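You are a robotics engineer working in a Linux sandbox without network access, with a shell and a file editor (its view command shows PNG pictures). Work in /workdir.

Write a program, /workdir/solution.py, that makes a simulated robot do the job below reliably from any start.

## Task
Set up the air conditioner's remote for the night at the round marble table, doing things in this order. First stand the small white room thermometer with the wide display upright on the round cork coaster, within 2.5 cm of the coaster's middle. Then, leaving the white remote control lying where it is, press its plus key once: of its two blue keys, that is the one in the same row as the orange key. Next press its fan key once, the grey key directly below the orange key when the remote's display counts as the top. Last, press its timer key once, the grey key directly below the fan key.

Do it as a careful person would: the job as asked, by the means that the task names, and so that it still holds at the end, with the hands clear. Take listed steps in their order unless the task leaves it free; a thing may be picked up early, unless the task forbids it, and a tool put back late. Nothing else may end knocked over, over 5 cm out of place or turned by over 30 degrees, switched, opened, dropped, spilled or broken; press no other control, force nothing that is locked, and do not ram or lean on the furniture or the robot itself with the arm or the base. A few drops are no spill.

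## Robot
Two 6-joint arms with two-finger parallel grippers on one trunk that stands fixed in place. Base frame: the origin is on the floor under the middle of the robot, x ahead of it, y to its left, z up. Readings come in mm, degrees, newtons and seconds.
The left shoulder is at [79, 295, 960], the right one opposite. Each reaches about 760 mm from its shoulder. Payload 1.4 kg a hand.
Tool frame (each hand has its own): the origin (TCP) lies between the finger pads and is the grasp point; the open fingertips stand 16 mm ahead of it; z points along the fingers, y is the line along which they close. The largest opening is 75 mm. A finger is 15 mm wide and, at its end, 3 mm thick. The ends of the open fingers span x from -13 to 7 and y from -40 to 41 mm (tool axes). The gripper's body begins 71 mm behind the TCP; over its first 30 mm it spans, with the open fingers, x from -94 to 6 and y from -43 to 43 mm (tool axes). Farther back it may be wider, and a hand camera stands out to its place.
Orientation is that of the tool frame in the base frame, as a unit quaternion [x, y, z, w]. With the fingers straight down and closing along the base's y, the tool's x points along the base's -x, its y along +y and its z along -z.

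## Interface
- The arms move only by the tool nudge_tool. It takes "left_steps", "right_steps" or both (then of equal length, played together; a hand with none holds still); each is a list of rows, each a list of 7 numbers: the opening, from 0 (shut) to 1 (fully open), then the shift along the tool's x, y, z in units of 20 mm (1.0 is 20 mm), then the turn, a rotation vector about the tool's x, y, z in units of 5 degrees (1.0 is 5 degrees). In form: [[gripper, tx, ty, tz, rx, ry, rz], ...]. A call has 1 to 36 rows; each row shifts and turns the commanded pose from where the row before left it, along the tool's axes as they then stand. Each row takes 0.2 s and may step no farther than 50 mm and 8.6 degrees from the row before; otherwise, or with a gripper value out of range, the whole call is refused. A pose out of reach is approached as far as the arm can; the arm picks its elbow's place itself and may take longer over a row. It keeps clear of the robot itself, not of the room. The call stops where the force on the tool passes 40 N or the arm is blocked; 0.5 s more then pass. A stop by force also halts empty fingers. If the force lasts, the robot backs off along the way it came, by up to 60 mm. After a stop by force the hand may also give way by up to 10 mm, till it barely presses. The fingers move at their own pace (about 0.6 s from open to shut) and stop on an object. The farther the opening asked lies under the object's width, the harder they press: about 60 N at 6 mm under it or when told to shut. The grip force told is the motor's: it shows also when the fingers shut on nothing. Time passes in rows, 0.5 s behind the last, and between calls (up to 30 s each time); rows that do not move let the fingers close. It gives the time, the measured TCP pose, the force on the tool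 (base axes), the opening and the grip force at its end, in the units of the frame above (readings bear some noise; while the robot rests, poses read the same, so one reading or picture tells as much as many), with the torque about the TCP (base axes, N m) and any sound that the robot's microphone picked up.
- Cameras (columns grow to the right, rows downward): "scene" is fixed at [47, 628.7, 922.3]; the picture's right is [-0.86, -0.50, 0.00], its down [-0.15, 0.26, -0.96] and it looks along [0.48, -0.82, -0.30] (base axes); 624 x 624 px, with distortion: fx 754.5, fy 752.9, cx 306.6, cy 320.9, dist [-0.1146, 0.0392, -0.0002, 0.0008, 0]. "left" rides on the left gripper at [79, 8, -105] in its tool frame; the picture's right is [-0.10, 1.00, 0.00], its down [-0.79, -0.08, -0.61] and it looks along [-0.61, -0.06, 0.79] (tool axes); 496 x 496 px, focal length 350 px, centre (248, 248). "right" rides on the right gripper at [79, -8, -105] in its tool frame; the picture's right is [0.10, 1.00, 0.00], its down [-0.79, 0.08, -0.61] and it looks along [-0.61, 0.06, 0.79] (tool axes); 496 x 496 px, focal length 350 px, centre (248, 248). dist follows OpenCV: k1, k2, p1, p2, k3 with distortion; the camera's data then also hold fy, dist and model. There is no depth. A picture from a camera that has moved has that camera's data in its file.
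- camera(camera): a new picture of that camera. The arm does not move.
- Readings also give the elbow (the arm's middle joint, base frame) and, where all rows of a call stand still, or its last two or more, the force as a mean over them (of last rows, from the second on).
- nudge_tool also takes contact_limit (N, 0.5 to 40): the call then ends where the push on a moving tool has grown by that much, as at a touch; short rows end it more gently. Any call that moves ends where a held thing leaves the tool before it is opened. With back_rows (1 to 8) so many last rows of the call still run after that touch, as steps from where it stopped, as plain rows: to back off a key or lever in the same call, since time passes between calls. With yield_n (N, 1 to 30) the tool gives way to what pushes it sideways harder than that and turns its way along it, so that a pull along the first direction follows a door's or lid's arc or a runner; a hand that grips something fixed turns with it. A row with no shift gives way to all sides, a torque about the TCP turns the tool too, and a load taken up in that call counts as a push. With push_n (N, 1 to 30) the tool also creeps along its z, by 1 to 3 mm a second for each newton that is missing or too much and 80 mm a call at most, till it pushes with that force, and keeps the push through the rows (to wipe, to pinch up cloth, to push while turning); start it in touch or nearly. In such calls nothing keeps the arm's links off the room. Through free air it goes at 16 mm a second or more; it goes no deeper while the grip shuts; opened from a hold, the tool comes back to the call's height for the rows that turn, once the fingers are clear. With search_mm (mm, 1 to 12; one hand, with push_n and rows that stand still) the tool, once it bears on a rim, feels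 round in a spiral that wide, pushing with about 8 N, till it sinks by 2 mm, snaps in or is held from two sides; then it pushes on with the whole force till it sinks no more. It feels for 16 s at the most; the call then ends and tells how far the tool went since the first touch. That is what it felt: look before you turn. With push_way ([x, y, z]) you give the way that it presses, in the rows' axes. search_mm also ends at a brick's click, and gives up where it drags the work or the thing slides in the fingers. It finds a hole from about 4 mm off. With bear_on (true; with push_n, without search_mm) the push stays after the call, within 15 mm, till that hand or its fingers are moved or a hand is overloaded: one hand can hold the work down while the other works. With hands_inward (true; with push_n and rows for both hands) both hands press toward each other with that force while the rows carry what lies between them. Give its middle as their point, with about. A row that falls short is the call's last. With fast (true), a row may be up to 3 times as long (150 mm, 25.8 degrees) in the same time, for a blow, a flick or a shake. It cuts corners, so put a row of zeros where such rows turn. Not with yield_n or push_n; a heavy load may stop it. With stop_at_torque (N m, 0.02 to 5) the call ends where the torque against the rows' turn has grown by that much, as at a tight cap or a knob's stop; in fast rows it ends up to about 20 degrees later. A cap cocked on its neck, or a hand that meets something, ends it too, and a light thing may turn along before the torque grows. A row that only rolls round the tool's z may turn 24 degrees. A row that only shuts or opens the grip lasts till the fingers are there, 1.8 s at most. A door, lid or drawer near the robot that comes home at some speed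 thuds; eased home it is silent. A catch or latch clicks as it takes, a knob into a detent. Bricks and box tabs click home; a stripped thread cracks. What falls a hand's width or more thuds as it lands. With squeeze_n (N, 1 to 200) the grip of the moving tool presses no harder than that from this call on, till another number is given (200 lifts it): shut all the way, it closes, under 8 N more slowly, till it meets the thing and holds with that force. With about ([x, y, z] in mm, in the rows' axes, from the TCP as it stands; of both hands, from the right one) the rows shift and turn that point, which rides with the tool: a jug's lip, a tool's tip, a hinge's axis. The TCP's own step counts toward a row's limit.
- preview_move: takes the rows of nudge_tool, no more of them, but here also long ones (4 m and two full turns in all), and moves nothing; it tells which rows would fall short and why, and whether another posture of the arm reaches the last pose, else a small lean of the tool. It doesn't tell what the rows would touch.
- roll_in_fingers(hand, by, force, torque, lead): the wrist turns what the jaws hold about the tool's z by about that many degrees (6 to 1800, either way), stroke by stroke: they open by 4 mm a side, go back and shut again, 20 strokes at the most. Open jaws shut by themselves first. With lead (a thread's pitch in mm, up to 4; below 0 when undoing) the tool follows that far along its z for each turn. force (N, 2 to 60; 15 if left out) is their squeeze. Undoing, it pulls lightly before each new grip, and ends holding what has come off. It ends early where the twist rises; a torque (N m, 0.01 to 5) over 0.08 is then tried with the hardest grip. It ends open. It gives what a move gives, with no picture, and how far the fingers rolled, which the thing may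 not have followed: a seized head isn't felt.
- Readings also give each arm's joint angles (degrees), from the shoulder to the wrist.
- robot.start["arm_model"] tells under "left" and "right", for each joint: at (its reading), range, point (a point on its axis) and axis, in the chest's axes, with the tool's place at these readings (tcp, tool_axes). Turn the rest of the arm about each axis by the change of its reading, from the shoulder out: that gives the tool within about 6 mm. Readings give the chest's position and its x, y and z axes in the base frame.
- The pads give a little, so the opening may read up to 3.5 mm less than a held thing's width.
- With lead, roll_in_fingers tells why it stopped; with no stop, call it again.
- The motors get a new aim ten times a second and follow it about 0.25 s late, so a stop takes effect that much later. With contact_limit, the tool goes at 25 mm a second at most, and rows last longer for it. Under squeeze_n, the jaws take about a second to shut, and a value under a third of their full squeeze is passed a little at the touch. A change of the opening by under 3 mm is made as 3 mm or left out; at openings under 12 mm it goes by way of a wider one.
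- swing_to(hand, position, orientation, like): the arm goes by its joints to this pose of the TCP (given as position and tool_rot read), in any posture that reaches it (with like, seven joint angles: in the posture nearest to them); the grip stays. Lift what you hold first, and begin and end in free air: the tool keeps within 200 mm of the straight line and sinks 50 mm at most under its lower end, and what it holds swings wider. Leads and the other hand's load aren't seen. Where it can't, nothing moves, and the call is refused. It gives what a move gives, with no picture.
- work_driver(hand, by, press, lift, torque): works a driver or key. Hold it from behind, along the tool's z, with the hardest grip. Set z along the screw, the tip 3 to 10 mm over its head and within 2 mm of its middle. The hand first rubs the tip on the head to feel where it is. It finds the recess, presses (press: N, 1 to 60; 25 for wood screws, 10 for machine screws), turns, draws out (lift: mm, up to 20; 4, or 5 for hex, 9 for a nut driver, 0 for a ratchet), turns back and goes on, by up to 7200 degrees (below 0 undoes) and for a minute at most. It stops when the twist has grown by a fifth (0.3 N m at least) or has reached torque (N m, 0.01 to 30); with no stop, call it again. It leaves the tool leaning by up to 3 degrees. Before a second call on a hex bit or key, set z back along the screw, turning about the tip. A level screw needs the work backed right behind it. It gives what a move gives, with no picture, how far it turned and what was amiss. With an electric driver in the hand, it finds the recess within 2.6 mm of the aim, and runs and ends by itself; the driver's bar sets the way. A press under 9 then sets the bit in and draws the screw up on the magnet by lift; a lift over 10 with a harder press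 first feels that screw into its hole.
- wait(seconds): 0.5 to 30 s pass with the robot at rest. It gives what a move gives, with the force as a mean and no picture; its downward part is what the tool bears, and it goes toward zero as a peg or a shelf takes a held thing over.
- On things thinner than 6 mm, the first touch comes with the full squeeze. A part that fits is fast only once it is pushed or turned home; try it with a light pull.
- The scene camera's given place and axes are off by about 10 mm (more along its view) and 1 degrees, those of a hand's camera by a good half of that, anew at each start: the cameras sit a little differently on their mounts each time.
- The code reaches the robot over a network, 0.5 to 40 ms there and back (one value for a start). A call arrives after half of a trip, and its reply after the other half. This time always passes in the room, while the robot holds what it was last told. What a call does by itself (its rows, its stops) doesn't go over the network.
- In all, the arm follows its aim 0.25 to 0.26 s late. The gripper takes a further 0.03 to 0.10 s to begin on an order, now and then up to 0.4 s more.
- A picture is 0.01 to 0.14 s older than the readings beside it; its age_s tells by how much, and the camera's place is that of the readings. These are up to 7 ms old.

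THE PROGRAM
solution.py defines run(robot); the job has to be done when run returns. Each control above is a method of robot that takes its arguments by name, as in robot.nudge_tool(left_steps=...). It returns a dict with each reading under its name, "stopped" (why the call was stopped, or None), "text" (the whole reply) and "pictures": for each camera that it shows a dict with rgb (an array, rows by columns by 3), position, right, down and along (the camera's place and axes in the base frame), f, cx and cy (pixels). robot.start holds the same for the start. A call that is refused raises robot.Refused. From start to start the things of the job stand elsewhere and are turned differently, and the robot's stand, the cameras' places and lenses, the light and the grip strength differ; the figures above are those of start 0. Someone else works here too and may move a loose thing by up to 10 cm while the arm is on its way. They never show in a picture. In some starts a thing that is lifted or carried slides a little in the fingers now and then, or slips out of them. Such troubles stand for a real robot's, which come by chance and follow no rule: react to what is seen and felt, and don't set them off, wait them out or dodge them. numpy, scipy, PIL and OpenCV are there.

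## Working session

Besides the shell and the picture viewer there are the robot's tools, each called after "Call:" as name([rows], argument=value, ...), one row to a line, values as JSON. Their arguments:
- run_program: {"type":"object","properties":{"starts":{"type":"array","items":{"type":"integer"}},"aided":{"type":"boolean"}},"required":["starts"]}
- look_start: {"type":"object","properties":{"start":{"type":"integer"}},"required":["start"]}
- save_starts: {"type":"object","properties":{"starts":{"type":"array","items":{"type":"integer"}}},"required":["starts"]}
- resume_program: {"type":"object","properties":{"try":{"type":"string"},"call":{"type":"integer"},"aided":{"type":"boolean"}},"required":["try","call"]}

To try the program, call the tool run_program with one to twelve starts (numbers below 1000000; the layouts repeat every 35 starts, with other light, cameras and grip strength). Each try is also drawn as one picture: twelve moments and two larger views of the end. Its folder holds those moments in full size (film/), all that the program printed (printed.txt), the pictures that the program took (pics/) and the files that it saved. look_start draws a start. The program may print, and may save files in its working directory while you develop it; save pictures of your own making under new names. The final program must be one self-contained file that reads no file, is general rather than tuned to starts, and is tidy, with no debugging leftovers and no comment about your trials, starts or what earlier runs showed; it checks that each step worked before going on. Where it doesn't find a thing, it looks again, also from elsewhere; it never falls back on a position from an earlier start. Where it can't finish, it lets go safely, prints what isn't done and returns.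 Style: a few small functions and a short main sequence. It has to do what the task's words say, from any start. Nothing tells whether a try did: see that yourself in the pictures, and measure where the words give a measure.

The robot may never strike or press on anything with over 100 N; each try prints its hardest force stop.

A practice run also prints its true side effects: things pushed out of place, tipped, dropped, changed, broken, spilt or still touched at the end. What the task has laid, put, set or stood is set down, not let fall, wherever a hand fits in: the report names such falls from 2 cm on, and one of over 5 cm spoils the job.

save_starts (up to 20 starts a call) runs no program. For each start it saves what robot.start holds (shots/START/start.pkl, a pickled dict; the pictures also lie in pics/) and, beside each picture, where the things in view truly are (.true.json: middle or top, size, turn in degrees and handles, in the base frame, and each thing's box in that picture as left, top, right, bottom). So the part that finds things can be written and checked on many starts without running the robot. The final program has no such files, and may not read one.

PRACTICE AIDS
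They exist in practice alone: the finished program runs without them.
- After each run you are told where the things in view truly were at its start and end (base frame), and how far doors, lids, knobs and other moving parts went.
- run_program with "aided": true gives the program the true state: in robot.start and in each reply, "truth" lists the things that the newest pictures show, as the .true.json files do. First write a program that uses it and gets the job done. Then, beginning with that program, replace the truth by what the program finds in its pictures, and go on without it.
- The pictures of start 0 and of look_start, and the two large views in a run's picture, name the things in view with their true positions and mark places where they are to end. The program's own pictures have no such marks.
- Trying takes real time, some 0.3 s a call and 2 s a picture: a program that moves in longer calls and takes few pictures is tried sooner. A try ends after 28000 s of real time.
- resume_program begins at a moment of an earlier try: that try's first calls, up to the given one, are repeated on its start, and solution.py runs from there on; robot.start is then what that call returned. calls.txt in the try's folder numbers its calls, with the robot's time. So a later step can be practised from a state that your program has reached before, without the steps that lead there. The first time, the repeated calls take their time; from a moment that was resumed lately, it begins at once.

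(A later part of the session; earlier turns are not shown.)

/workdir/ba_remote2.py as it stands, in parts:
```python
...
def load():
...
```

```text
truly, at the end (base frame, mm): room thermometer middle [617.0, 21.0, 598.0], turned -29.0 degrees; coaster top [614.0, 23.0, 556.0], turned -153.0 degrees; white remote plus key middle [468.0, -129.0, 573.0], slid to -0.0 (shut 0.0, open 1.0); white remote fan key middle [446.0, -95.0, 573.0], slid to -0.0 (shut 0.0, open 1.0); white remote timer key middle [427.0, -96.0, 573.0], slid to -0.0 (shut 0.0, open 1.0); white remote light key middle [429.0, -132.0, 573.0], slid to -0.0 (shut 0.0, open 1.0); white remote minus key middle [448.0, -130.0, 573.0], slid to -0.0 (shut 0.0, open 1.0); white remote turbo key middle [428.0, -114.0, 573.0], slid to -0.0 (shut 0.0, open 1.0); white remote swing key middle [447.0, -113.0, 573.0], slid to -0.0 (shut 0.0, open 1.0); white remote mode key middle [467.0, -111.0, 573.0], slid to -0.0 (shut 0.0, open 1.0); white remote control middle [447.0, -113.0, 561.0], turned -86.0 degrees; white remote power key middle [466.0, -94.0, 573.0], slid to -0.0 (shut 0.0, open 1.0); remote stand middle [674.0, -162.0, 600.0], turned -90.0 degrees; round marble table middle [494.0, -82.0, 275.0], turned -90.0 degrees
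truly, parts that move: white remote plus key slides from 0 (shut) to 1 (open) mm: -0 at the start, -0 to 1.2 on the way, -0 at the end; white remote fan key slides from 0 (shut) to 1 (open) mm: -0 at the start, -0 to 1.2 on the way, -0 at the end; white remote timer key slides from 0 (shut) to 1 (open) mm: -0 at the start, -0 to 1.2 on the way, -0 at the end; white remote light key slides from 0 (shut) to 1 (open) mm: -0 at the start, -0 to -0 on the way, -0 at the end; white remote minus key slides from 0 (shut) to 1 (open) mm: -0 at the start, -0 to -0 on the way, -0 at the end; white remote turbo key slides from 0 (shut) to 1 (open) mm: -0 at the start, -0 to -0 on the way, -0 at the end; white remote swing key slides from 0 (shut) to 1 (open) mm: -0 at the start, -0 to -0 on the way, -0 at the end; white remote mode key slides from 0 (shut) to 1 (open) mm: -0 at the start, -0 to -0 on the way, -0 at the end

start 272: the program ran to its end; ended at 99 s after 84 calls; force stops 0; side effects: none; picture: runs/044_start272/film.png
truly, at the start (base frame, mm): room thermometer middle [455.0, 83.0, 592.0], turned -90.0 degrees; coaster top [608.0, 38.0, 556.0], turned 163.0 degrees; white remote plus key middle [468.0, -79.0, 573.0], slid to -0.0 (shut 0.0, open 1.0); white remote fan key middle [446.0, -45.0, 573.0], slid to -0.0 (shut 0.0, open 1.0); white remote timer key middle [427.0, -46.0, 573.0], slid to -0.0 (shut 0.0, open 1.0); white remote light key middle [429.0, -82.0, 573.0], slid to -0.0 (shut 0.0, open 1.0); white remote minus key middle [448.0, -80.0, 573.0], slid to -0.0 (shut 0.0, open 1.0); white remote turbo key middle [428.0, -64.0, 573.0], slid to -0.0 (shut 0.0, open 1.0); white remote swing key middle [447.0, -63.0, 573.0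], slid to -0.0 (shut 0.0, open 1.0); white remote mode key middle [467.0, -61.0, 573.0], slid to -0.0 (shut 0.0, open 1.0); white remote control middle [447.0, -63.0, 561.0], turned -86.0 degrees; white remote power key middle [466.0, -44.0, 573.0], slid to -0.0 (shut 0.0, open 1.0); remote stand middle [674.0, -112.0, 600.0], turned -90.0 degrees; round marble table middle [494.0, -32.0, 275.0], turned -90.0 degrees; coaster middle [608.0, 38.0, 553.0], turned 163.0 degrees
truly, at the end (base frame, mm): room thermometer middle [614.0, 33.0, 598.0], turned -31.0 degrees; coaster top [608.0, 38.0, 556.0], turned 164.0 degrees; white remote plus key middle [468.0, -79.0, 573.0], slid to -0.0 (shut 0.0, open 1.0); white remote fan key middle [446.0, -45.0, 573.0], slid to -0.0 (shut 0.0, open 1.0); white remote timer key middle [427.0, -46.0, 573.0], slid to -0.0 (shut 0.0, open 1.0); white remote light key middle [429.0, -82.0, 573.0], slid to -0.0 (shut 0.0, open 1.0); white remote minus key middle [448.0, -80.0, 573.0], slid to -0.0 (shut 0.0, open 1.0); white remote turbo key middle [428.0, -64.0, 573.0], slid to -0.0 (shut 0.0, open 1.0); white remote swing key middle [447.0, -63.0, 573.0], slid to -0.0 (shut 0.0, open 1.0); white remote mode key middle [467.0, -61.0, 573.0], slid to -0.0 (shut 0.0, open 1.0); white remote control middle [447.0, -63.0, 561.0], turned -86.0 degrees; white remote power key middle [466.0, -44.0, 573.0], slid to -0.0 (shut 0.0, open 1.0); remote stand middle [674.0, -112.0, 600.0], turned -90.0 degrees
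truly, parts that move: white remote plus key slides from 0 (shut) to 1 (open) mm: -0 at the start, -0 to 1.2 on the way, -0 at the end; white remote fan key slides from 0 (shut) to 1 (open) mm: -0 at the start, -0 to 1.2 on the way, -0 at the end; white remote timer key slides from 0 (shut) to 1 (open) mm: -0 at the start, -0 to 1.2 on the way, -0 at the end; white remote light key slides from 0 (shut) to 1 (open) mm: -0 at the start, -0 to -0 on the way, -0 at the end; white remote minus key slides from 0 (shut) to 1 (open) mm: -0 at the start, -0 to -0 on the way, -0 at the end; white remote turbo key slides from 0 (shut) to 1 (open) mm: -0 at the start, -0 to -0 on the way, -0 at the end; white remote swing key slides from 0 (shut) to 1 (open) mm: -0 at the start, -0 to -0 on the way, -0 at the end; white remote mode key slides from 0 (shut) to 1 (open) mm: -0 at the start, -0 to -0 on the way, -0 at the end

start 273: the program ran to its end; ended at 107 s after 90 calls; force stops 0; side effects: none; picture: runs/044_start273/film.png
truly, at the start (base frame, mm): room thermometer middle [373.0, 112.0, 592.0], turned -90.0 degrees; coaster top [532.0, 186.0, 556.0], turned 99.0 degrees; white remote plus key middle [468.0, -29.0, 573.0], slid to -0.0 (shut 0.0, open 1.0); white remote fan key middle [446.0, 5.0, 573.0], slid to -0.0 (shut 0.0, open 1.0); white remote timer key middle [427.0, 4.0, 573.0], slid to -0.0 (shut 0.0, open 1.0); white remote light key middle [429.0, -31.0, 573.0], slid to -0.0 (shut 0.0, open 1.0); white remote minus key middle [448.0, -30.0, 573.0], slid to -0.0 (shut 0.0, open 1.0); white remote turbo key middle [428.0, -14.0, 573.0], slid to -0.0 (shut 0.0, open 1.0); white remote swing key middle [447.0, -13.0, 573.0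], slid to -0.0 (shut 0.0, open 1.0); white remote mode key middle [467.0, -11.0, 573.0], slid to -0.0 (shut 0.0, open 1.0); white remote control middle [447.0, -13.0, 561.0], turned -86.0 degrees; white remote power key middle [466.0, 6.0, 573.0], slid to -0.0 (shut 0.0, open 1.0); coaster middle [532.0, 186.0, 553.0], turned 99.0 degrees; round marble table middle [495.0, 18.0, 275.0], turned -90.0 degrees; remote stand middle [675.0, -62.0, 600.0], turned -90.0 degrees
truly, at the end (base frame, mm): room thermometer middle [536.0, 187.0, 598.0], turned -11.0 degrees; coaster top [532.0, 186.0, 556.0], turned 99.0 degrees; white remote plus key middle [468.0, -29.0, 573.0], slid to -0.0 (shut 0.0, open 1.0); coaster middle [532.0, 186.0, 553.0], turned 99.0 degrees; white remote light key middle [429.0, -32.0, 573.0], slid to -0.0 (shut 0.0, open 1.0); white remote minus key middle [448.0, -30.0, 573.0], slid to -0.0 (shut 0.0, open 1.0); white remote turbo key middle [428.0, -14.0, 573.0], slid to -0.0 (shut 0.0, open 1.0); white remote swing key middle [447.0, -13.0, 573.0], slid to -0.0 (shut 0.0, open 1.0); white remote mode key middle [467.0, -11.0, 573.0], slid to -0.0 (shut 0.0, open 1.0); white remote power key middle [466.0, 6.0, 573.0], slid to -0.0 (shut 0.0, open 1.0); white remote control middle [447.0, -13.0, 561.0], turned -86.0 degrees
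truly, parts that move: white remote plus key slides from 0 (shut) to 1 (open) mm: -0 at the start, -0 to 1.2 on the way, -0 at the end; white remote fan key slides from 0 (shut) to 1 (open) mm: -0 at the start, -0 to 1.2 on the way, -0 at the end; white remote timer key slides from 0 (shut) to 1 (open) mm: -0 at the start, -0 to 1.2 on the way, -0 at the end; white remote light key slides from 0 (shut) to 1 (open) mm: -0 at the start, -0 to -0 on the way, -0 at the end; white remote minus key slides from 0 (shut) to 1 (open) mm: -0 at the start, -0 to -0 on the way, -0 at the end; white remote turbo key slides from 0 (shut) to 1 (open) mm: -0 at the start, -0 to -0 on the way, -0 at the end; white remote swing key slides from 0 (shut) to 1 (open) mm: -0 at the start, -0 to -0 on the way, -0 at the end; white remote mode key slides from 0 (shut) to 1 (open) mm: -0 at the start, -0 to -0 on the way, -0 at the end
Starting over: the thermometer is no longer where it was.

start 274: the program ran to its end; ended at 101 s after 89 calls; force stops 0; side effects: none; picture: runs/044_start274/film.png
truly, at the start (base frame, mm): room thermometer middle [281.0, 5.0, 592.0], turned -90.0 degrees; coaster top [581.0, 116.0, 556.0], turned -84.0 degrees; white remote plus key middle [418.0, -129.0, 573.0], slid to -0.0 (shut 0.0, open 1.0); white remote fan key middle [396.0, -95.0, 573.0], slid to -0.0 (shut 0.0, open 1.0); white remote timer key middle [377.0, -96.0, 573.0], slid to -0.0 (shut 0.0, open 1.0); white remote minus key middle [398.0, -130.0, 573.0], slid to -0.0 (shut 0.0, open 1.0); white remote light key middle [379.0, -131.0, 573.0], slid to -0.0 (shut 0.0, open 1.0); white remote mode key middle [417.0, -111.0, 573.0], slid to -0.0 (shut 0.0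, open 1.0); white remote swing key middle [397.0, -113.0, 573.0], slid to -0.0 (shut 0.0, open 1.0); white remote turbo key middle [378.0, -114.0, 573.0], slid to -0.0 (shut 0.0, open 1.0); white remote control middle [397.0, -113.0, 561.0], turned -86.0 degrees; white remote power key middle [416.0, -94.0, 573.0], slid to -0.0 (shut 0.0, open 1.0); remote stand middle [624.0, -162.0, 600.0], turned -90.0 degrees; coaster middle [581.0, 116.0, 553.0], turned -84.0 degrees; round marble table middle [444.0, -82.0, 275.0], turned -90.0 degrees
truly, at the end (base frame, mm): room thermometer middle [582.0, 117.0, 598.0], turned -18.0 degrees; white remote plus key middle [418.0, -129.0, 573.0], slid to -0.0 (shut 0.0, open 1.0); white remote fan key middle [396.0, -95.0, 573.0], slid to -0.0 (shut 0.0, open 1.0); white remote timer key middle [377.0, -97.0, 573.0], slid to -0.0 (shut 0.0, open 1.0); white remote light key middle [379.0, -132.0, 573.0], slid to -0.0 (shut 0.0, open 1.0); white remote minus key middle [398.0, -130.0, 573.0], slid to -0.0 (shut 0.0, open 1.0); white remote turbo key middle [378.0, -114.0, 573.0], slid to -0.0 (shut 0.0, open 1.0); white remote swing key middle [397.0, -113.0, 573.0], slid to -0.0 (shut 0.0, open 1.0); white remote mode key middle [417.0, -111.0, 573.0], slid to -0.0 (shut 0.0, open 1.0); white remote control middle [397.0, -113.0, 561.0], turned -86.0 degrees; white remote power key middle [416.0, -94.0, 573.0], slid to -0.0 (shut 0.0, open 1.0); coaster middle [581.0, 116.0, 553.0], turned -84.0 degrees; remote stand middle [624.0, -162.0, 600.0], turned -90.0 degrees; round marble table middle [444.0, -82.0, 275.0], turned -90.0 degrees
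truly, parts that move: white remote plus key slides from 0 (shut) to 1 (open) mm: -0 at the start, -0 to 1.2 on the way, -0 at the end; white remote fan key slides from 0 (shut) to 1 (open) mm: -0 at the start, -0 to 1.2 on the way, -0 at the end; white remote timer key slides from 0 (shut) to 1 (open) mm: -0 at the start, -0 to 1.2 on the way, -0 at the end; white remote minus key slides from 0 (shut) to 1 (open) mm: -0 at the start, -0 to -0 on the way, -0 at the end; white remote light key slides from 0 (shut) to 1 (open) mm: -0 at the start, -0 to -0 on the way, -0 at the end; white remote mode key slides from 0 (shut) to 1 (open) mm: -0 at the start, -0 to -0 on the way, -0 at the end; white remote swing key slides from 0 (shut) to 1 (open) mm: -0 at the start, -0 to -0 on the way, -0 at the end; white remote turbo key slides from 0 (shut) to 1 (open) mm: -0 at the start, -0 to -0 on the way, -0 at the end

start 275: the program ran to its end; ended at 96 s after 80 calls; force stops 0; side effects: none; picture: runs/044_start275/film.png
truly, at the start (base frame, mm): room thermometer middle [374.0, 173.0, 592.0], turned -90.0 degrees; white remote plus key middle [468.0, -29.0, 573.0], slid to -0.0 (shut 0.0, open 1.0); white remote fan key middle [446.0, 5.0, 573.0], slid to -0.0 (shut 0.0, open 1.0); white remote timer key middle [427.0, 4.0, 573.0], slid to -0.0 (shut 0.0, open 1.0); white remote light key middle [429.0, -31.0, 573.0], slid to -0.0 (shut 0.0, open 1.0); white remote minus key middle [448.0, -30.0, 573.0], slid to -0.0 (shut 0.0, open 1.0); white remote turbo key middle [428.0, -14.0, 573.0], slid to -0.0 (shut 0.0, open 1.0); white remote swing key middle [447.0, -13.0, 573.0], slid to -0.0 (shut 0.0, open 1.0); white remote mode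 key middle [467.0, -11.0, 573.0], slid to -0.0 (shut 0.0, open 1.0); white remote power key middle [466.0, 6.0, 573.0], slid to -0.0 (shut 0.0, open 1.0); white remote control middle [447.0, -13.0, 561.0], turned -86.0 degrees; round marble table middle [495.0, 18.0, 275.0], turned -90.0 degrees; remote stand middle [675.0, -62.0, 600.0], turned -90.0 degrees; coaster middle [615.0, 71.0, 553.0], turned -2.0 degrees
truly, at the end (base frame, mm): room thermometer middle [619.0, 70.0, 598.0], turned -25.0 degrees; coaster top [615.0, 71.0, 556.0], turned -2.0 degrees; white remote plus key middle [468.0, -29.0, 573.0], slid to -0.0 (shut 0.0, open 1.0); white remote timer key middle [427.0, 4.0, 573.0], slid to -0.0 (shut 0.0, open 1.0); white remote light key middle [429.0, -31.0, 573.0], slid to -0.0 (shut 0.0, open 1.0); white remote minus key middle [448.0, -30.0, 573.0], slid to -0.0 (shut 0.0, open 1.0); white remote turbo key middle [428.0, -14.0, 573.0], slid to -0.0 (shut 0.0, open 1.0); white remote swing key middle [447.0, -13.0, 573.0], slid to -0.0 (shut 0.0, open 1.0); white remote mode key middle [467.0, -11.0, 573.0], slid to -0.0 (shut 0.0, open 1.0); white remote power key middle [466.0, 6.0, 573.0], slid to -0.0 (shut 0.0, open 1.0); white remote control middle [447.0, -13.0, 561.0], turned -86.0 degrees; coaster middle [615.0, 71.0, 553.0], turned -2.0 degrees
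truly, parts that move: white remote plus key slides from 0 (shut) to 1 (open) mm: -0 at the start, -0 to 1.2 on the way, -0 at the end; white remote fan key slides from 0 (shut) to 1 (open) mm: -0 at the start, -0 to 1.2 on the way, -0 at the end; white remote timer key slides from 0 (shut) to 1 (open) mm: -0 at the start, -0 to 1.2 on the way, -0 at the end; white remote light key slides from 0 (shut) to 1 (open) mm: -0 at the start, -0 to -0 on the way, -0 at the end; white remote minus key slides from 0 (shut) to 1 (open) mm: -0 at the start, -0 to -0 on the way, -0 at the end; white remote turbo key slides from 0 (shut) to 1 (open) mm: -0 at the start, -0 to -0 on the way, -0 at the end; white remote swing key slides from 0 (shut) to 1 (open) mm: -0 at the start, -0 to -0 on the way, -0 at the end; white remote mode key slides from 0 (shut) to 1 (open) mm: -0 at the start, -0 to -0 on the way, -0 at the end

start 276: the program ran to its end; ended at 95 s after 81 calls; force stops 0; side effects: none; picture: runs/044_start276/film.png
truly, at the start (base frame, mm): room thermometer middle [409.0, 92.0, 592.0], turned -90.0 degrees; coaster top [603.0, 45.0, 556.0], turned -23.0 degrees; white remote plus key middle [468.0, -129.0, 573.0], slid to -0.0 (shut 0.0, open 1.0); white remote fan key middle [446.0, -95.0, 573.0], slid to -0.0 (shut 0.0, open 1.0); white remote timer key middle [427.0, -96.0, 573.0], slid to -0.0 (shut 0.0, open 1.0); white remote light key middle [429.0, -132.0, 573.0], slid to -0.0 (shut 0.0, open 1.0); white remote turbo key middle [428.0, -114.0, 573.0], slid to -0.0 (shut 0.0, open 1.0); white remote minus key middle [448.0, -130.0, 573.0], slid to -0.0 (shut 0.0, open 1.0); white remote swing key middle [447.0, -113.0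, 573.0], slid to -0.0 (shut 0.0, open 1.0); white remote mode key middle [467.0, -111.0, 573.0], slid to -0.0 (shut 0.0, open 1.0); white remote control middle [447.0, -113.0, 561.0], turned -86.0 degrees; white remote power key middle [466.0, -94.0, 573.0], slid to -0.0 (shut 0.0, open 1.0); round marble table middle [494.0, -82.0, 275.0], turned -90.0 degrees; coaster middle [603.0, 45.0, 553.0], turned -23.0 degrees; remote stand middle [674.0, -162.0, 600.0], turned -90.0 degrees
truly, at the end (base frame, mm): room thermometer middle [604.0, 43.0, 598.0], turned -25.0 degrees; coaster top [603.0, 45.0, 556.0], turned -23.0 degrees; white remote plus key middle [468.0, -129.0, 573.0], slid to -0.0 (shut 0.0, open 1.0); white remote fan key middle [446.0, -95.0, 573.0], slid to -0.0 (shut 0.0, open 1.0); white remote timer key middle [427.0, -96.0, 573.0], slid to -0.0 (shut 0.0, open 1.0); white remote light key middle [429.0, -132.0, 573.0], slid to -0.0 (shut 0.0, open 1.0); white remote minus key middle [448.0, -130.0, 573.0], slid to -0.0 (shut 0.0, open 1.0); white remote turbo key middle [428.0, -114.0, 573.0], slid to -0.0 (shut 0.0, open 1.0); white remote swing key middle [447.0, -113.0, 573.0], slid to -0.0 (shut 0.0, open 1.0); white remote mode key middle [467.0, -111.0, 573.0], slid to -0.0 (shut 0.0, open 1.0); white remote control middle [447.0, -113.0, 561.0], turned -86.0 degrees; white remote power key middle [466.0, -94.0, 573.0], slid to -0.0 (shut 0.0, open 1.0); remote stand middle [674.0, -162.0, 600.0], turned -90.0 degrees; round marble table middle [494.0, -82.0, 275.0], turned -90.0 degrees; coaster middle [603.0, 45.0, 553.0], turned -23.0 degrees
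truly, parts that move: white remote plus key slides from 0 (shut) to 1 (open) mm: -0 at the start, -0 to 1.2 on the way, -0 at the end; white remote fan key slides from 0 (shut) to 1 (open) mm: -0 at the start, -0 to 1.2 on the way, -0 at the end; white remote timer key slides from 0 (shut) to 1 (open) mm: -0 at the start, -0 to 1.2 on the way, -0 at the end; white remote light key slides from 0 (shut) to 1 (open) mm: -0 at the start, -0 to -0 on the way, -0 at the end; white remote turbo key slides from 0 (shut) to 1 (open) mm: -0 at the start, -0 to -0 on the way, -0 at the end; white remote minus key slides from 0 (shut) to 1 (open) mm: -0 at the start, -0 to -0 on the way, -0 at the end; white remote swing key slides from 0 (shut) to 1 (open) mm: -0 at the start, -0 to -0 on the way, -0 at the end; white remote mode key slides from 0 (shut) to 1 (open) mm: -0 at the start, -0 to -0 on the way, -0 at the end

start 277: the program ran to its end; ended at 102 s after 84 calls; force stops 0; side effects: none; picture: runs/044_start277/film.png
truly, at the start (base frame, mm): room thermometer middle [491.0, 6.0, 592.0], turned -90.0 degrees; coaster top [659.0, 2.0, 556.0], turned 81.0 degrees; white remote plus key middle [468.0, -129.0, 573.0], slid to -0.0 (shut 0.0, open 1.0); white remote fan key middle [446.0, -95.0, 573.0], slid to -0.0 (shut 0.0, open 1.0); white remote timer key middle [427.0, -96.0, 573.0], slid to -0.0 (shut 0.0, open 1.0); white remote light key middle [429.0, -132.0, 573.0], slid to -0.0 (shut 0.0, open 1.0); white remote minus key middle [448.0, -130.0, 573.0], slid to -0.0 (shut 0.0, open 1.0); white remote turbo key middle [428.0, -114.0, 573.0], slid to -0.0 (shut 0.0, open 1.0); white remote swing key middle [447.0, -113.0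, 573.0], slid to -0.0 (shut 0.0, open 1.0); white remote mode key middle [467.0, -111.0, 573.0], slid to -0.0 (shut 0.0, open 1.0); white remote control middle [447.0, -113.0, 561.0], turned -86.0 degrees; white remote power key middle [466.0, -94.0, 573.0], slid to -0.0 (shut 0.0, open 1.0); white remote battery lid middle [398.0, -116.0, 552.0], slid to 0.0 (shut 0.0, open 54.0); remote stand middle [674.0, -162.0, 600.0], turned -90.0 degrees; round marble table middle [494.0, -82.0, 275.0], turned -90.0 degrees; coaster middle [659.0, 2.0, 553.0], turned 81.0 degrees
truly, at the end (base frame, mm): room thermometer middle [664.0, 0.0, 598.0], turned -29.0 degrees; coaster top [659.0, 2.0, 556.0], turned 81.0 degrees; white remote plus key middle [468.0, -129.0, 573.0], slid to -0.0 (shut 0.0, open 1.0); white remote fan key middle [445.0, -95.0, 573.0], slid to -0.0 (shut 0.0, open 1.0); white remote timer key middle [427.0, -96.0, 573.0], slid to -0.0 (shut 0.0, open 1.0); white remote light key middle [429.0, -132.0, 573.0], slid to -0.0 (shut 0.0, open 1.0); white remote minus key middle [448.0, -130.0, 573.0], slid to -0.0 (shut 0.0, open 1.0); white remote turbo key middle [428.0, -114.0, 573.0], slid to -0.0 (shut 0.0, open 1.0); white remote swing key middle [447.0, -113.0, 573.0], slid to -0.0 (shut 0.0, open 1.0); white remote mode key middle [467.0, -111.0, 573.0], slid to -0.0 (shut 0.0, open 1.0); white remote control middle [447.0, -113.0, 561.0], turned -86.0 degrees; white remote battery lid middle [398.0, -116.0, 552.0], slid to 0.0 (shut 0.0, open 54.0); white remote power key middle [465.0, -94.0, 573.0], slid to -0.0 (shut 0.0, open 1.0); remote stand middle [674.0, -162.0, 600.0], turned -90.0 degrees; round marble table middle [494.0, -82.0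, 275.0], turned -90.0 degrees
truly, parts that move: white remote plus key slides from 0 (shut) to 1 (open) mm: -0 at the start, -0 to 1.2 on the way, -0 at the end; white remote fan key slides from 0 (shut) to 1 (open) mm: -0 at the start, -0 to 1.2 on the way, -0 at the end; white remote timer key slides from 0 (shut) to 1 (open) mm: -0 at the start, -0 to 1.2 on the way, -0 at the end; white remote light key slides from 0 (shut) to 1 (open) mm: -0 at the start, -0 to -0 on the way, -0 at the end; white remote minus key slides from 0 (shut) to 1 (open) mm: -0 at the start, -0 to -0 on the way, -0 at the end; white remote turbo key slides from 0 (shut) to 1 (open) mm: -0 at the start, -0 to -0 on the way, -0 at the end; white remote swing key slides from 0 (shut) to 1 (open) mm: -0 at the start, -0 to -0 on the way, -0 at the end; white remote mode key slides from 0 (shut) to 1 (open) mm: -0 at the start, -0 to -0 on the way, -0 at the end

start 278: the program ran to its end; ended at 94 s after 79 calls; force stops 0; side effects: none; picture: runs/044_start278/film.png
truly, at the start (base frame, mm): room thermometer middle [441.0, 100.0, 592.0], turned -90.0 degrees; coaster top [622.0, 87.0, 556.0], turned -50.0 degrees; white remote plus key middle [468.0, -79.0, 573.0], slid to -0.0 (shut 0.0, open 1.0); white remote fan key middle [446.0, -45.0, 573.0], slid to -0.0 (shut 0.0, open 1.0); white remote timer key middle [427.0, -46.0, 573.0], slid to -0.0 (shut 0.0, open 1.0); white remote light key middle [429.0, -81.0, 573.0], slid to -0.0 (shut 0.0, open 1.0); white remote minus key middle [448.0, -80.0, 573.0], slid to -0.0 (shut 0.0, open 1.0); white remote turbo key middle [428.0, -64.0, 573.0], slid to -0.0 (shut 0.0, open 1.0); white remote swing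 key middle [447.0, -63.0, 573.0], slid to -0.0 (shut 0.0, open 1.0); white remote mode key middle [467.0, -61.0, 573.0], slid to -0.0 (shut 0.0, open 1.0); white remote control middle [447.0, -63.0, 561.0], turned -86.0 degrees; white remote power key middle [466.0, -44.0, 573.0], slid to -0.0 (shut 0.0, open 1.0); white remote battery lid middle [398.0, -66.0, 552.0], slid to 0.0 (shut 0.0, open 54.0); coaster middle [622.0, 87.0, 553.0], turned -50.0 degrees; remote stand middle [675.0, -112.0, 600.0], turned -90.0 degrees; round marble table middle [495.0, -32.0, 275.0], turned -90.0 degrees
truly, at the end (base frame, mm): room thermometer middle [629.0, 89.0, 598.0], turned -16.0 degrees; coaster top [622.0, 87.0, 556.0], turned -50.0 degrees; white remote plus key middle [468.0, -79.0, 573.0], slid to -0.0 (shut 0.0, open 1.0); white remote fan key middle [446.0, -45.0, 573.0], slid to -0.0 (shut 0.0, open 1.0); white remote timer key middle [427.0, -46.0, 573.0], slid to -0.0 (shut 0.0, open 1.0); white remote light key middle [429.0, -81.0, 573.0], slid to -0.0 (shut 0.0, open 1.0); white remote minus key middle [448.0, -80.0, 573.0], slid to -0.0 (shut 0.0, open 1.0); white remote turbo key middle [428.0, -64.0, 573.0], slid to -0.0 (shut 0.0, open 1.0); white remote swing key middle [447.0, -63.0, 573.0], slid to -0.0 (shut 0.0, open 1.0); white remote mode key middle [467.0, -61.0, 573.0], slid to -0.0 (shut 0.0, open 1.0); white remote battery lid middle [398.0, -66.0, 552.0], slid to 0.0 (shut 0.0, open 54.0); white remote control middle [447.0, -63.0, 561.0], turned -86.0 degrees; white remote power key middle [466.0, -44.0, 573.0], slid to -0.0 (shut 0.0, open 1.0); coaster middle [622.0, 87.0, 553.0], turned -50.0 degrees; remote stand middle [675.0,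 -112.0, 600.0], turned -90.0 degrees
truly, parts that move: white remote plus key slides from 0 (shut) to 1 (open) mm: -0 at the start, -0 to 1.2 on the way, -0 at the end; white remote fan key slides from 0 (shut) to 1 (open) mm: -0 at the start, -0 to 1.2 on the way, -0 at the end; white remote timer key slides from 0 (shut) to 1 (open) mm: -0 at the start, -0 to 1.2 on the way, -0 at the end; white remote light key slides from 0 (shut) to 1 (open) mm: -0 at the start, -0 to -0 on the way, -0 at the end; white remote minus key slides from 0 (shut) to 1 (open) mm: -0 at the start, -0 to -0 on the way, -0 at the end; white remote turbo key slides from 0 (shut) to 1 (open) mm: -0 at the start, -0 to -0 on the way, -0 at the end; white remote swing key slides from 0 (shut) to 1 (open) mm: -0 at the start, -0 to -0 on the way, -0 at the end; white remote mode key slides from 0 (shut) to 1 (open) mm: -0 at the start, -0 to -0 on the way, -0 at the end

start 279: the program ran to its end; ended at 94 s after 82 calls; force stops 0; side effects: none; picture: runs/044_start279/film.png
truly, at the start (base frame, mm): room thermometer middle [529.0, 54.0, 592.0], turned -90.0 degrees; coaster top [687.0, 77.0, 556.0], turned 23.0 degrees; white remote plus key middle [468.0, -79.0, 573.0], slid to -0.0 (shut 0.0, open 1.0); white remote fan key middle [446.0, -45.0, 573.0], slid to -0.0 (shut 0.0, open 1.0); white remote timer key middle [427.0, -46.0, 573.0], slid to -0.0 (shut 0.0, open 1.0); white remote light key middle [429.0, -82.0, 573.0], slid to -0.0 (shut 0.0, open 1.0); white remote turbo key middle [428.0, -64.0, 573.0], slid to -0.0 (shut 0.0, open 1.0); white remote minus key middle [448.0, -80.0, 573.0], slid to -0.0 (shut 0.0, open 1.0); white remote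 swing key middle [447.0, -63.0, 573.0], slid to -0.0 (shut 0.0, open 1.0); white remote mode key middle [467.0, -61.0, 573.0], slid to -0.0 (shut 0.0, open 1.0); white remote control middle [447.0, -63.0, 561.0], turned -86.0 degrees; white remote power key middle [466.0, -44.0, 573.0], slid to -0.0 (shut 0.0, open 1.0); round marble table middle [494.0, -32.0, 275.0], turned -90.0 degrees; coaster middle [687.0, 77.0, 553.0], turned 23.0 degrees; remote stand middle [674.0, -112.0, 600.0], turned -90.0 degrees
truly, at the end (base frame, mm): room thermometer middle [688.0, 78.0, 598.0], turned -18.0 degrees; coaster top [687.0, 77.0, 556.0], turned 23.0 degrees; white remote plus key middle [468.0, -79.0, 573.0], slid to -0.0 (shut 0.0, open 1.0); white remote fan key middle [446.0, -45.0, 573.0], slid to -0.0 (shut 0.0, open 1.0); white remote timer key middle [427.0, -46.0, 573.0], slid to -0.0 (shut 0.0, open 1.0); white remote light key middle [429.0, -82.0, 573.0], slid to -0.0 (shut 0.0, open 1.0); white remote minus key middle [448.0, -80.0, 573.0], slid to -0.0 (shut 0.0, open 1.0); white remote turbo key middle [428.0, -64.0, 573.0], slid to -0.0 (shut 0.0, open 1.0); white remote swing key middle [447.0, -63.0, 573.0], slid to -0.0 (shut 0.0, open 1.0); white remote mode key middle [467.0, -61.0, 573.0], slid to -0.0 (shut 0.0, open 1.0); white remote control middle [447.0, -63.0, 561.0], turned -86.0 degrees; white remote power key middle [466.0, -44.0, 573.0], slid to -0.0 (shut 0.0, open 1.0); remote stand middle [674.0, -112.0, 600.0], turned -90.0 degrees
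truly, parts that move: white remote plus key slides from 0 (shut) to 1 (open) mm: -0 at the start, -0 to 1.2 on the way, -0 at the end; white remote fan key slides from 0 (shut) to 1 (open) mm: -0 at the start, -0 to 1.2 on the way, -0 at the end; white remote timer key slides from 0 (shut) to 1 (open) mm: -0 at the start, -0 to 1.2 on the way, -0 at the end; white remote light key slides from 0 (shut) to 1 (open) mm: -0 at the start, -0 to -0 on the way, -0 at the end; white remote turbo key slides from 0 (shut) to 1 (open) mm: -0 at the start, -0 to -0 on the way, -0 at the end; white remote minus key slides from 0 (shut) to 1 (open) mm: -0 at the start, -0 to -0 on the way, -0 at the end; white remote swing key slides from 0 (shut) to 1 (open) mm: -0 at the start, -0 to -0 on the way, -0 at the end; white remote mode key slides from 0 (shut) to 1 (open) mm: -0 at the start, -0 to -0 on the way, -0 at the end
```

```bash
cd /workdir && ls runs/044_start273 runs/044_start273/pics | head -80; head -30 runs/044_start273/calls.txt | cut -c1-220; for s in 042_start248 042_start253 043_start258 043_start260 043_start267 043_start266 044_start273; do echo $s; cat runs/$s/printed.txt; done
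```

```text
runs/044_start273:
calls.txt
film
film.png
pics
printed.txt
solution.py

runs/044_start273/pics:
000_left.json
000_left.png
000_right.json
000_right.png
000_scene.json
000_scene.png
001_left.json
001_left.png
002_right.json
002_right.png
006_left.json
006_left.png
009_left.json
009_left.png
012_left.json
012_left.png
015_left.json
015_left.png
019_left.json
019_left.png
021_left.json
021_left.png
025_left.json
025_left.png
028_left.json
028_left.png
034_left.json
034_left.png
037_left.json
037_left.png
039_left.json
039_left.png
041_left.json
041_left.png
044_left.json
044_left.png
046_left.json
046_left.png
057_left.json
057_left.png
062_right.json
062_right.png
067_right.json
067_right.png
069_right.json
069_right.png
071_right.json
071_right.png
074_right.json
074_right.png
080_right.json
080_right.png
082_right.json
082_right.png
084_right.json
084_right.png
087_right.json
087_right.png
093_right.json
093_right.png
095_right.json
095_right.png
097_right.json
097_right.png
100_right.json
100_right.png
102_right.json
102_right.png
1 0.1 s camera
2 0.7 s camera
3 3.8 s nudge_tool
4 5.3 s nudge_tool
5 5.4 s camera
6 7.5 s preview_move
7 10.3 s nudge_tool
8 10.3 s camera
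9 12.4 s nudge_tool
10 12.4 s camera
11 14.1 s nudge_tool
12 16.8 s nudge_tool
13 16.9 s camera
14 18.8 s preview_move
15 21.5 s nudge_tool
16 21.6 s camera
17 23.5 s nudge_tool
18 23.5 s camera
19 25.5 s nudge_tool
20 26.5 s nudge_tool
21 26.5 s camera
22 28.2 s nudge_tool
23 29.2 s nudge_tool
24 29.2 s camera
25 31.4 s nudge_tool
26 32.7 s nudge_tool
27 33.9 s nudge_tool
28 34.8 s nudge_tool
29 34.8 s camera
30 37.1 s nudge_tool
042_start248
Starting over: the thermometer is no longer where it was.
042_start253
Starting over: the thermometer is no longer where it was.
043_start258
Starting over: the thermometer is no longer where it was.
043_start260
Starting over: the thermometer is no longer where it was.
043_start267
Starting over: the thermometer is no longer where it was.
043_start266
Starting over: the thermometer has slid or swung too far in the fingers.
044_start273
Starting over: the thermometer is no longer where it was.
```

View /workdir/runs/044_start273/film.png

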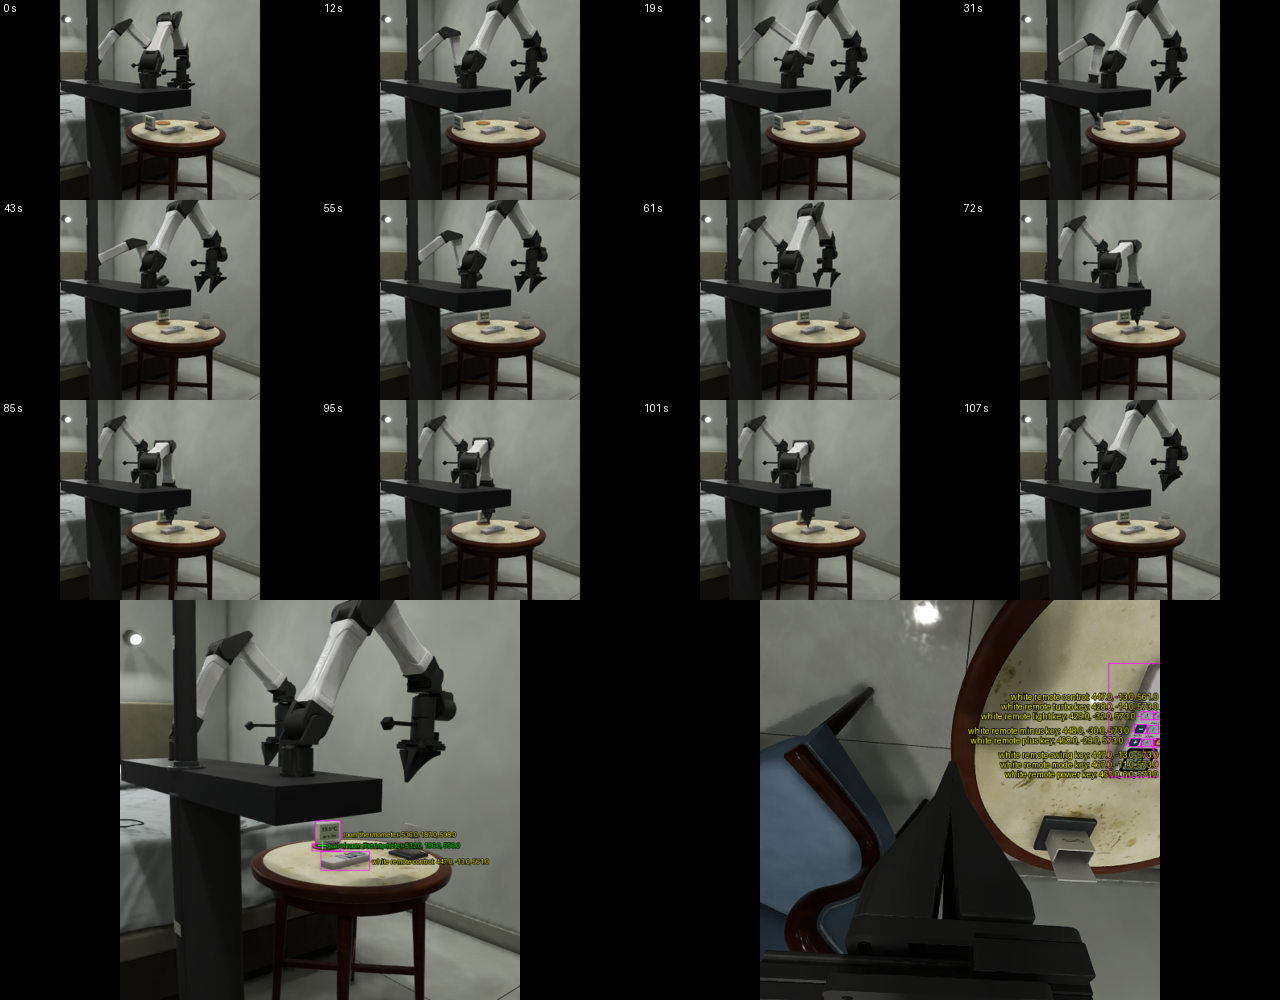

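```bash
cd /workdir && cat > t_restart.py <<'EOF'
import json, glob, os, numpy as np, cv2
from PIL import Image
rows=[]
for s in "042_start248 042_start253 043_start258 043_start260 043_start267 044_start273".split():
    fs=sorted(glob.glob(f"runs/{s}/pics/*_left.png"))
    fs=[f for f in fs if os.path.basename(f)[:3] not in("000","001")]
    # survey pictures: camera high
    hi=[]
    ims=[]
    for f in fs[:6]:
        j=json.load(open(f[:-4]+".json"))
        im=cv2.resize(np.array(Image.open(f).convert("RGB")),(248,248),interpolation=cv2.INTER_AREA)
        cv2.putText(im,f"{s[-3:]} {os.path.basename(f)[:3]} z{j['position'][2]:.0f}",(2,240),0,0.45,(255,255,0),1)
        ims.append(im)
    rows.append(np.hstack(ims))
Image.fromarray(np.vstack(rows)).save("restarts.png")
EOF
python3 t_restart.py
```

```text
(no output)
```

View /workdir/restarts.png

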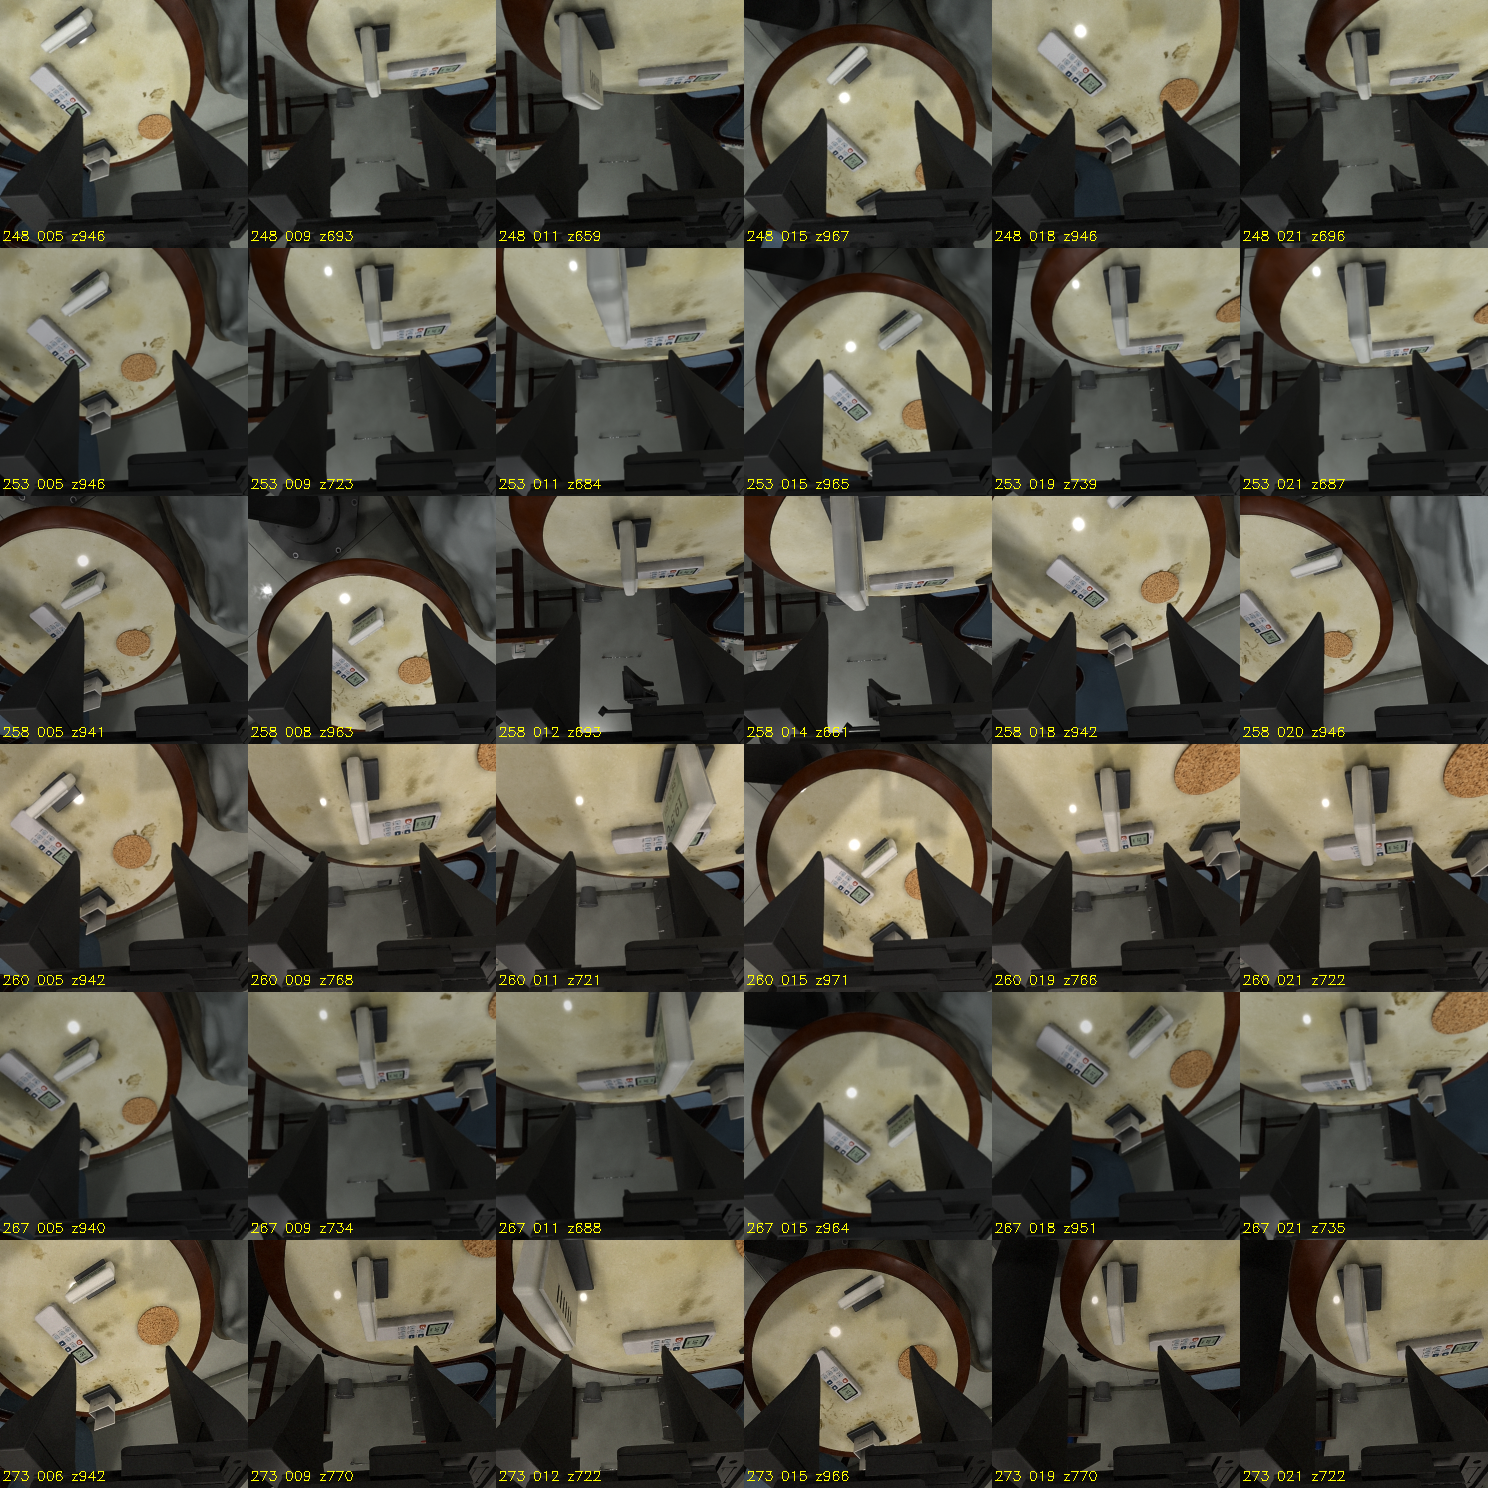

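```bash
cd /workdir && cat > t_restart2.py <<'EOF'
import json, glob, os, numpy as np, cv2
from PIL import Image
s="043_start266"
fs=sorted(glob.glob(f"runs/{s}/pics/*_left.png"))[2:]
ims=[]
for f in fs[:24]:
    j=json.load(open(f[:-4]+".json"))
    im=cv2.resize(np.array(Image.open(f).convert("RGB")),(248,248),interpolation=cv2.INTER_AREA)
    cv2.putText(im,f"{os.path.basename(f)[:3]} z{j['position'][2]:.0f}",(2,240),0,0.45,(255,255,0),1)
    ims.append(im)
while len(ims)%6: ims.append(np.zeros_like(ims[0]))
Image.fromarray(np.vstack([np.hstack(ims[i:i+6]) for i in range(0,len(ims),6)])).save("regrip.png")
EOF
python3 t_restart2.py; cat runs/04[234]_start*/printed.txt | sort | uniq -c; for d in runs/04[234]_start*; do cmp -s $d/solution.py solution.py || echo differs $d; done; ls -d runs/04[234]_start* | wc -l; grep -nE "open\(|import (os|pickle|json)|truth" solution.py
```

```text
      1 Starting over: the thermometer has slid or swung too far in the fingers.
      6 Starting over: the thermometer is no longer where it was.
35
```

View /workdir/regrip.png

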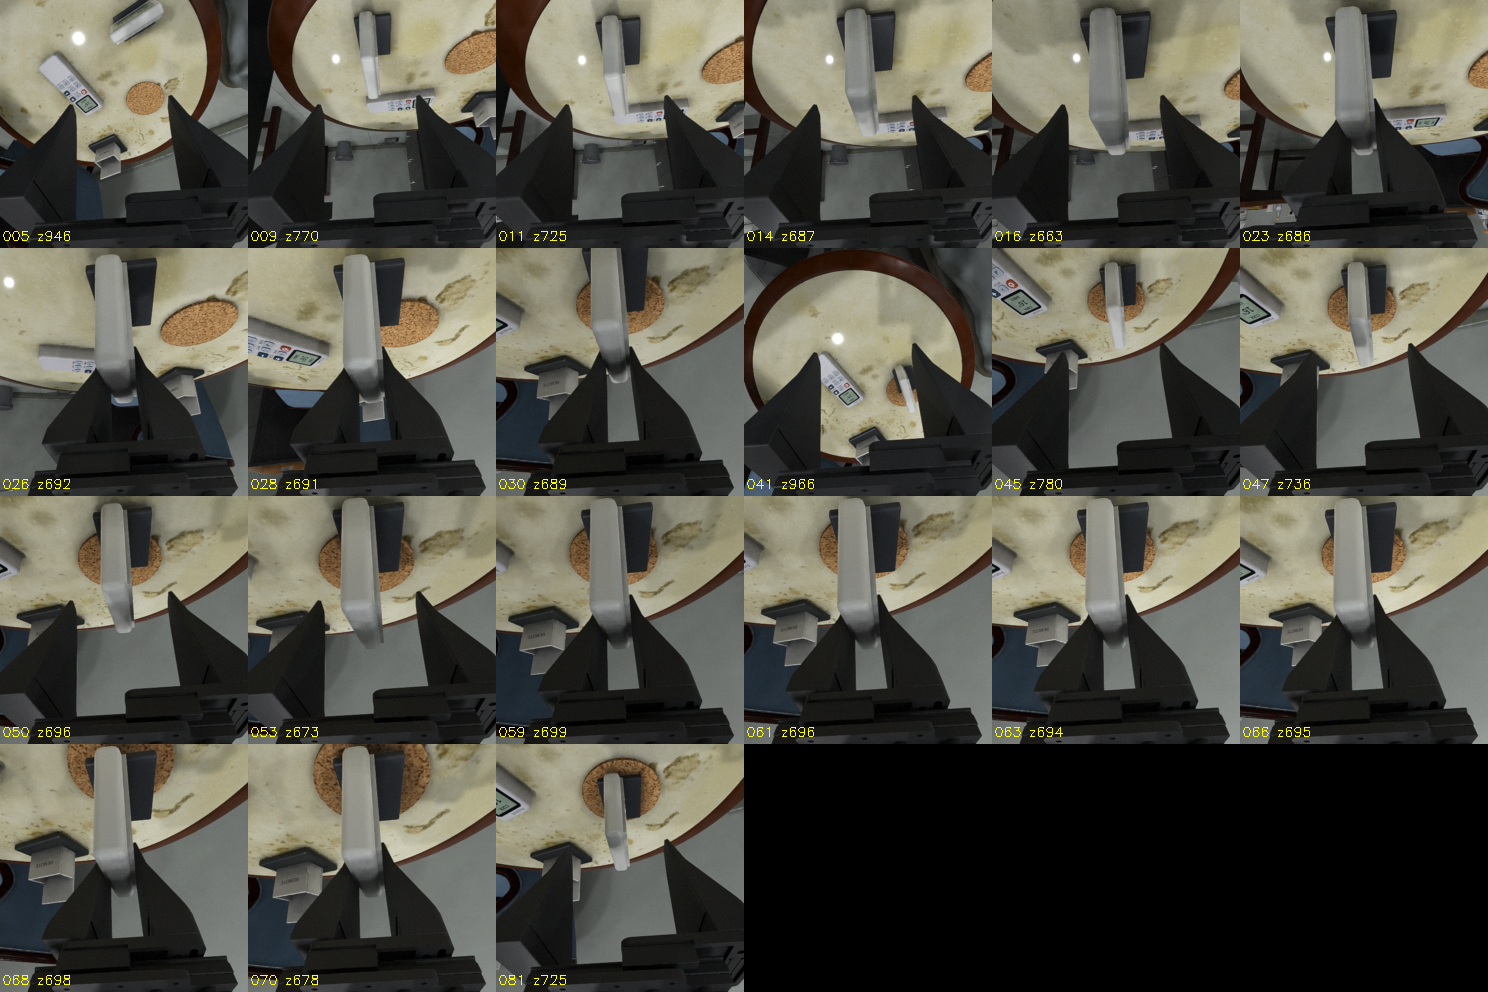

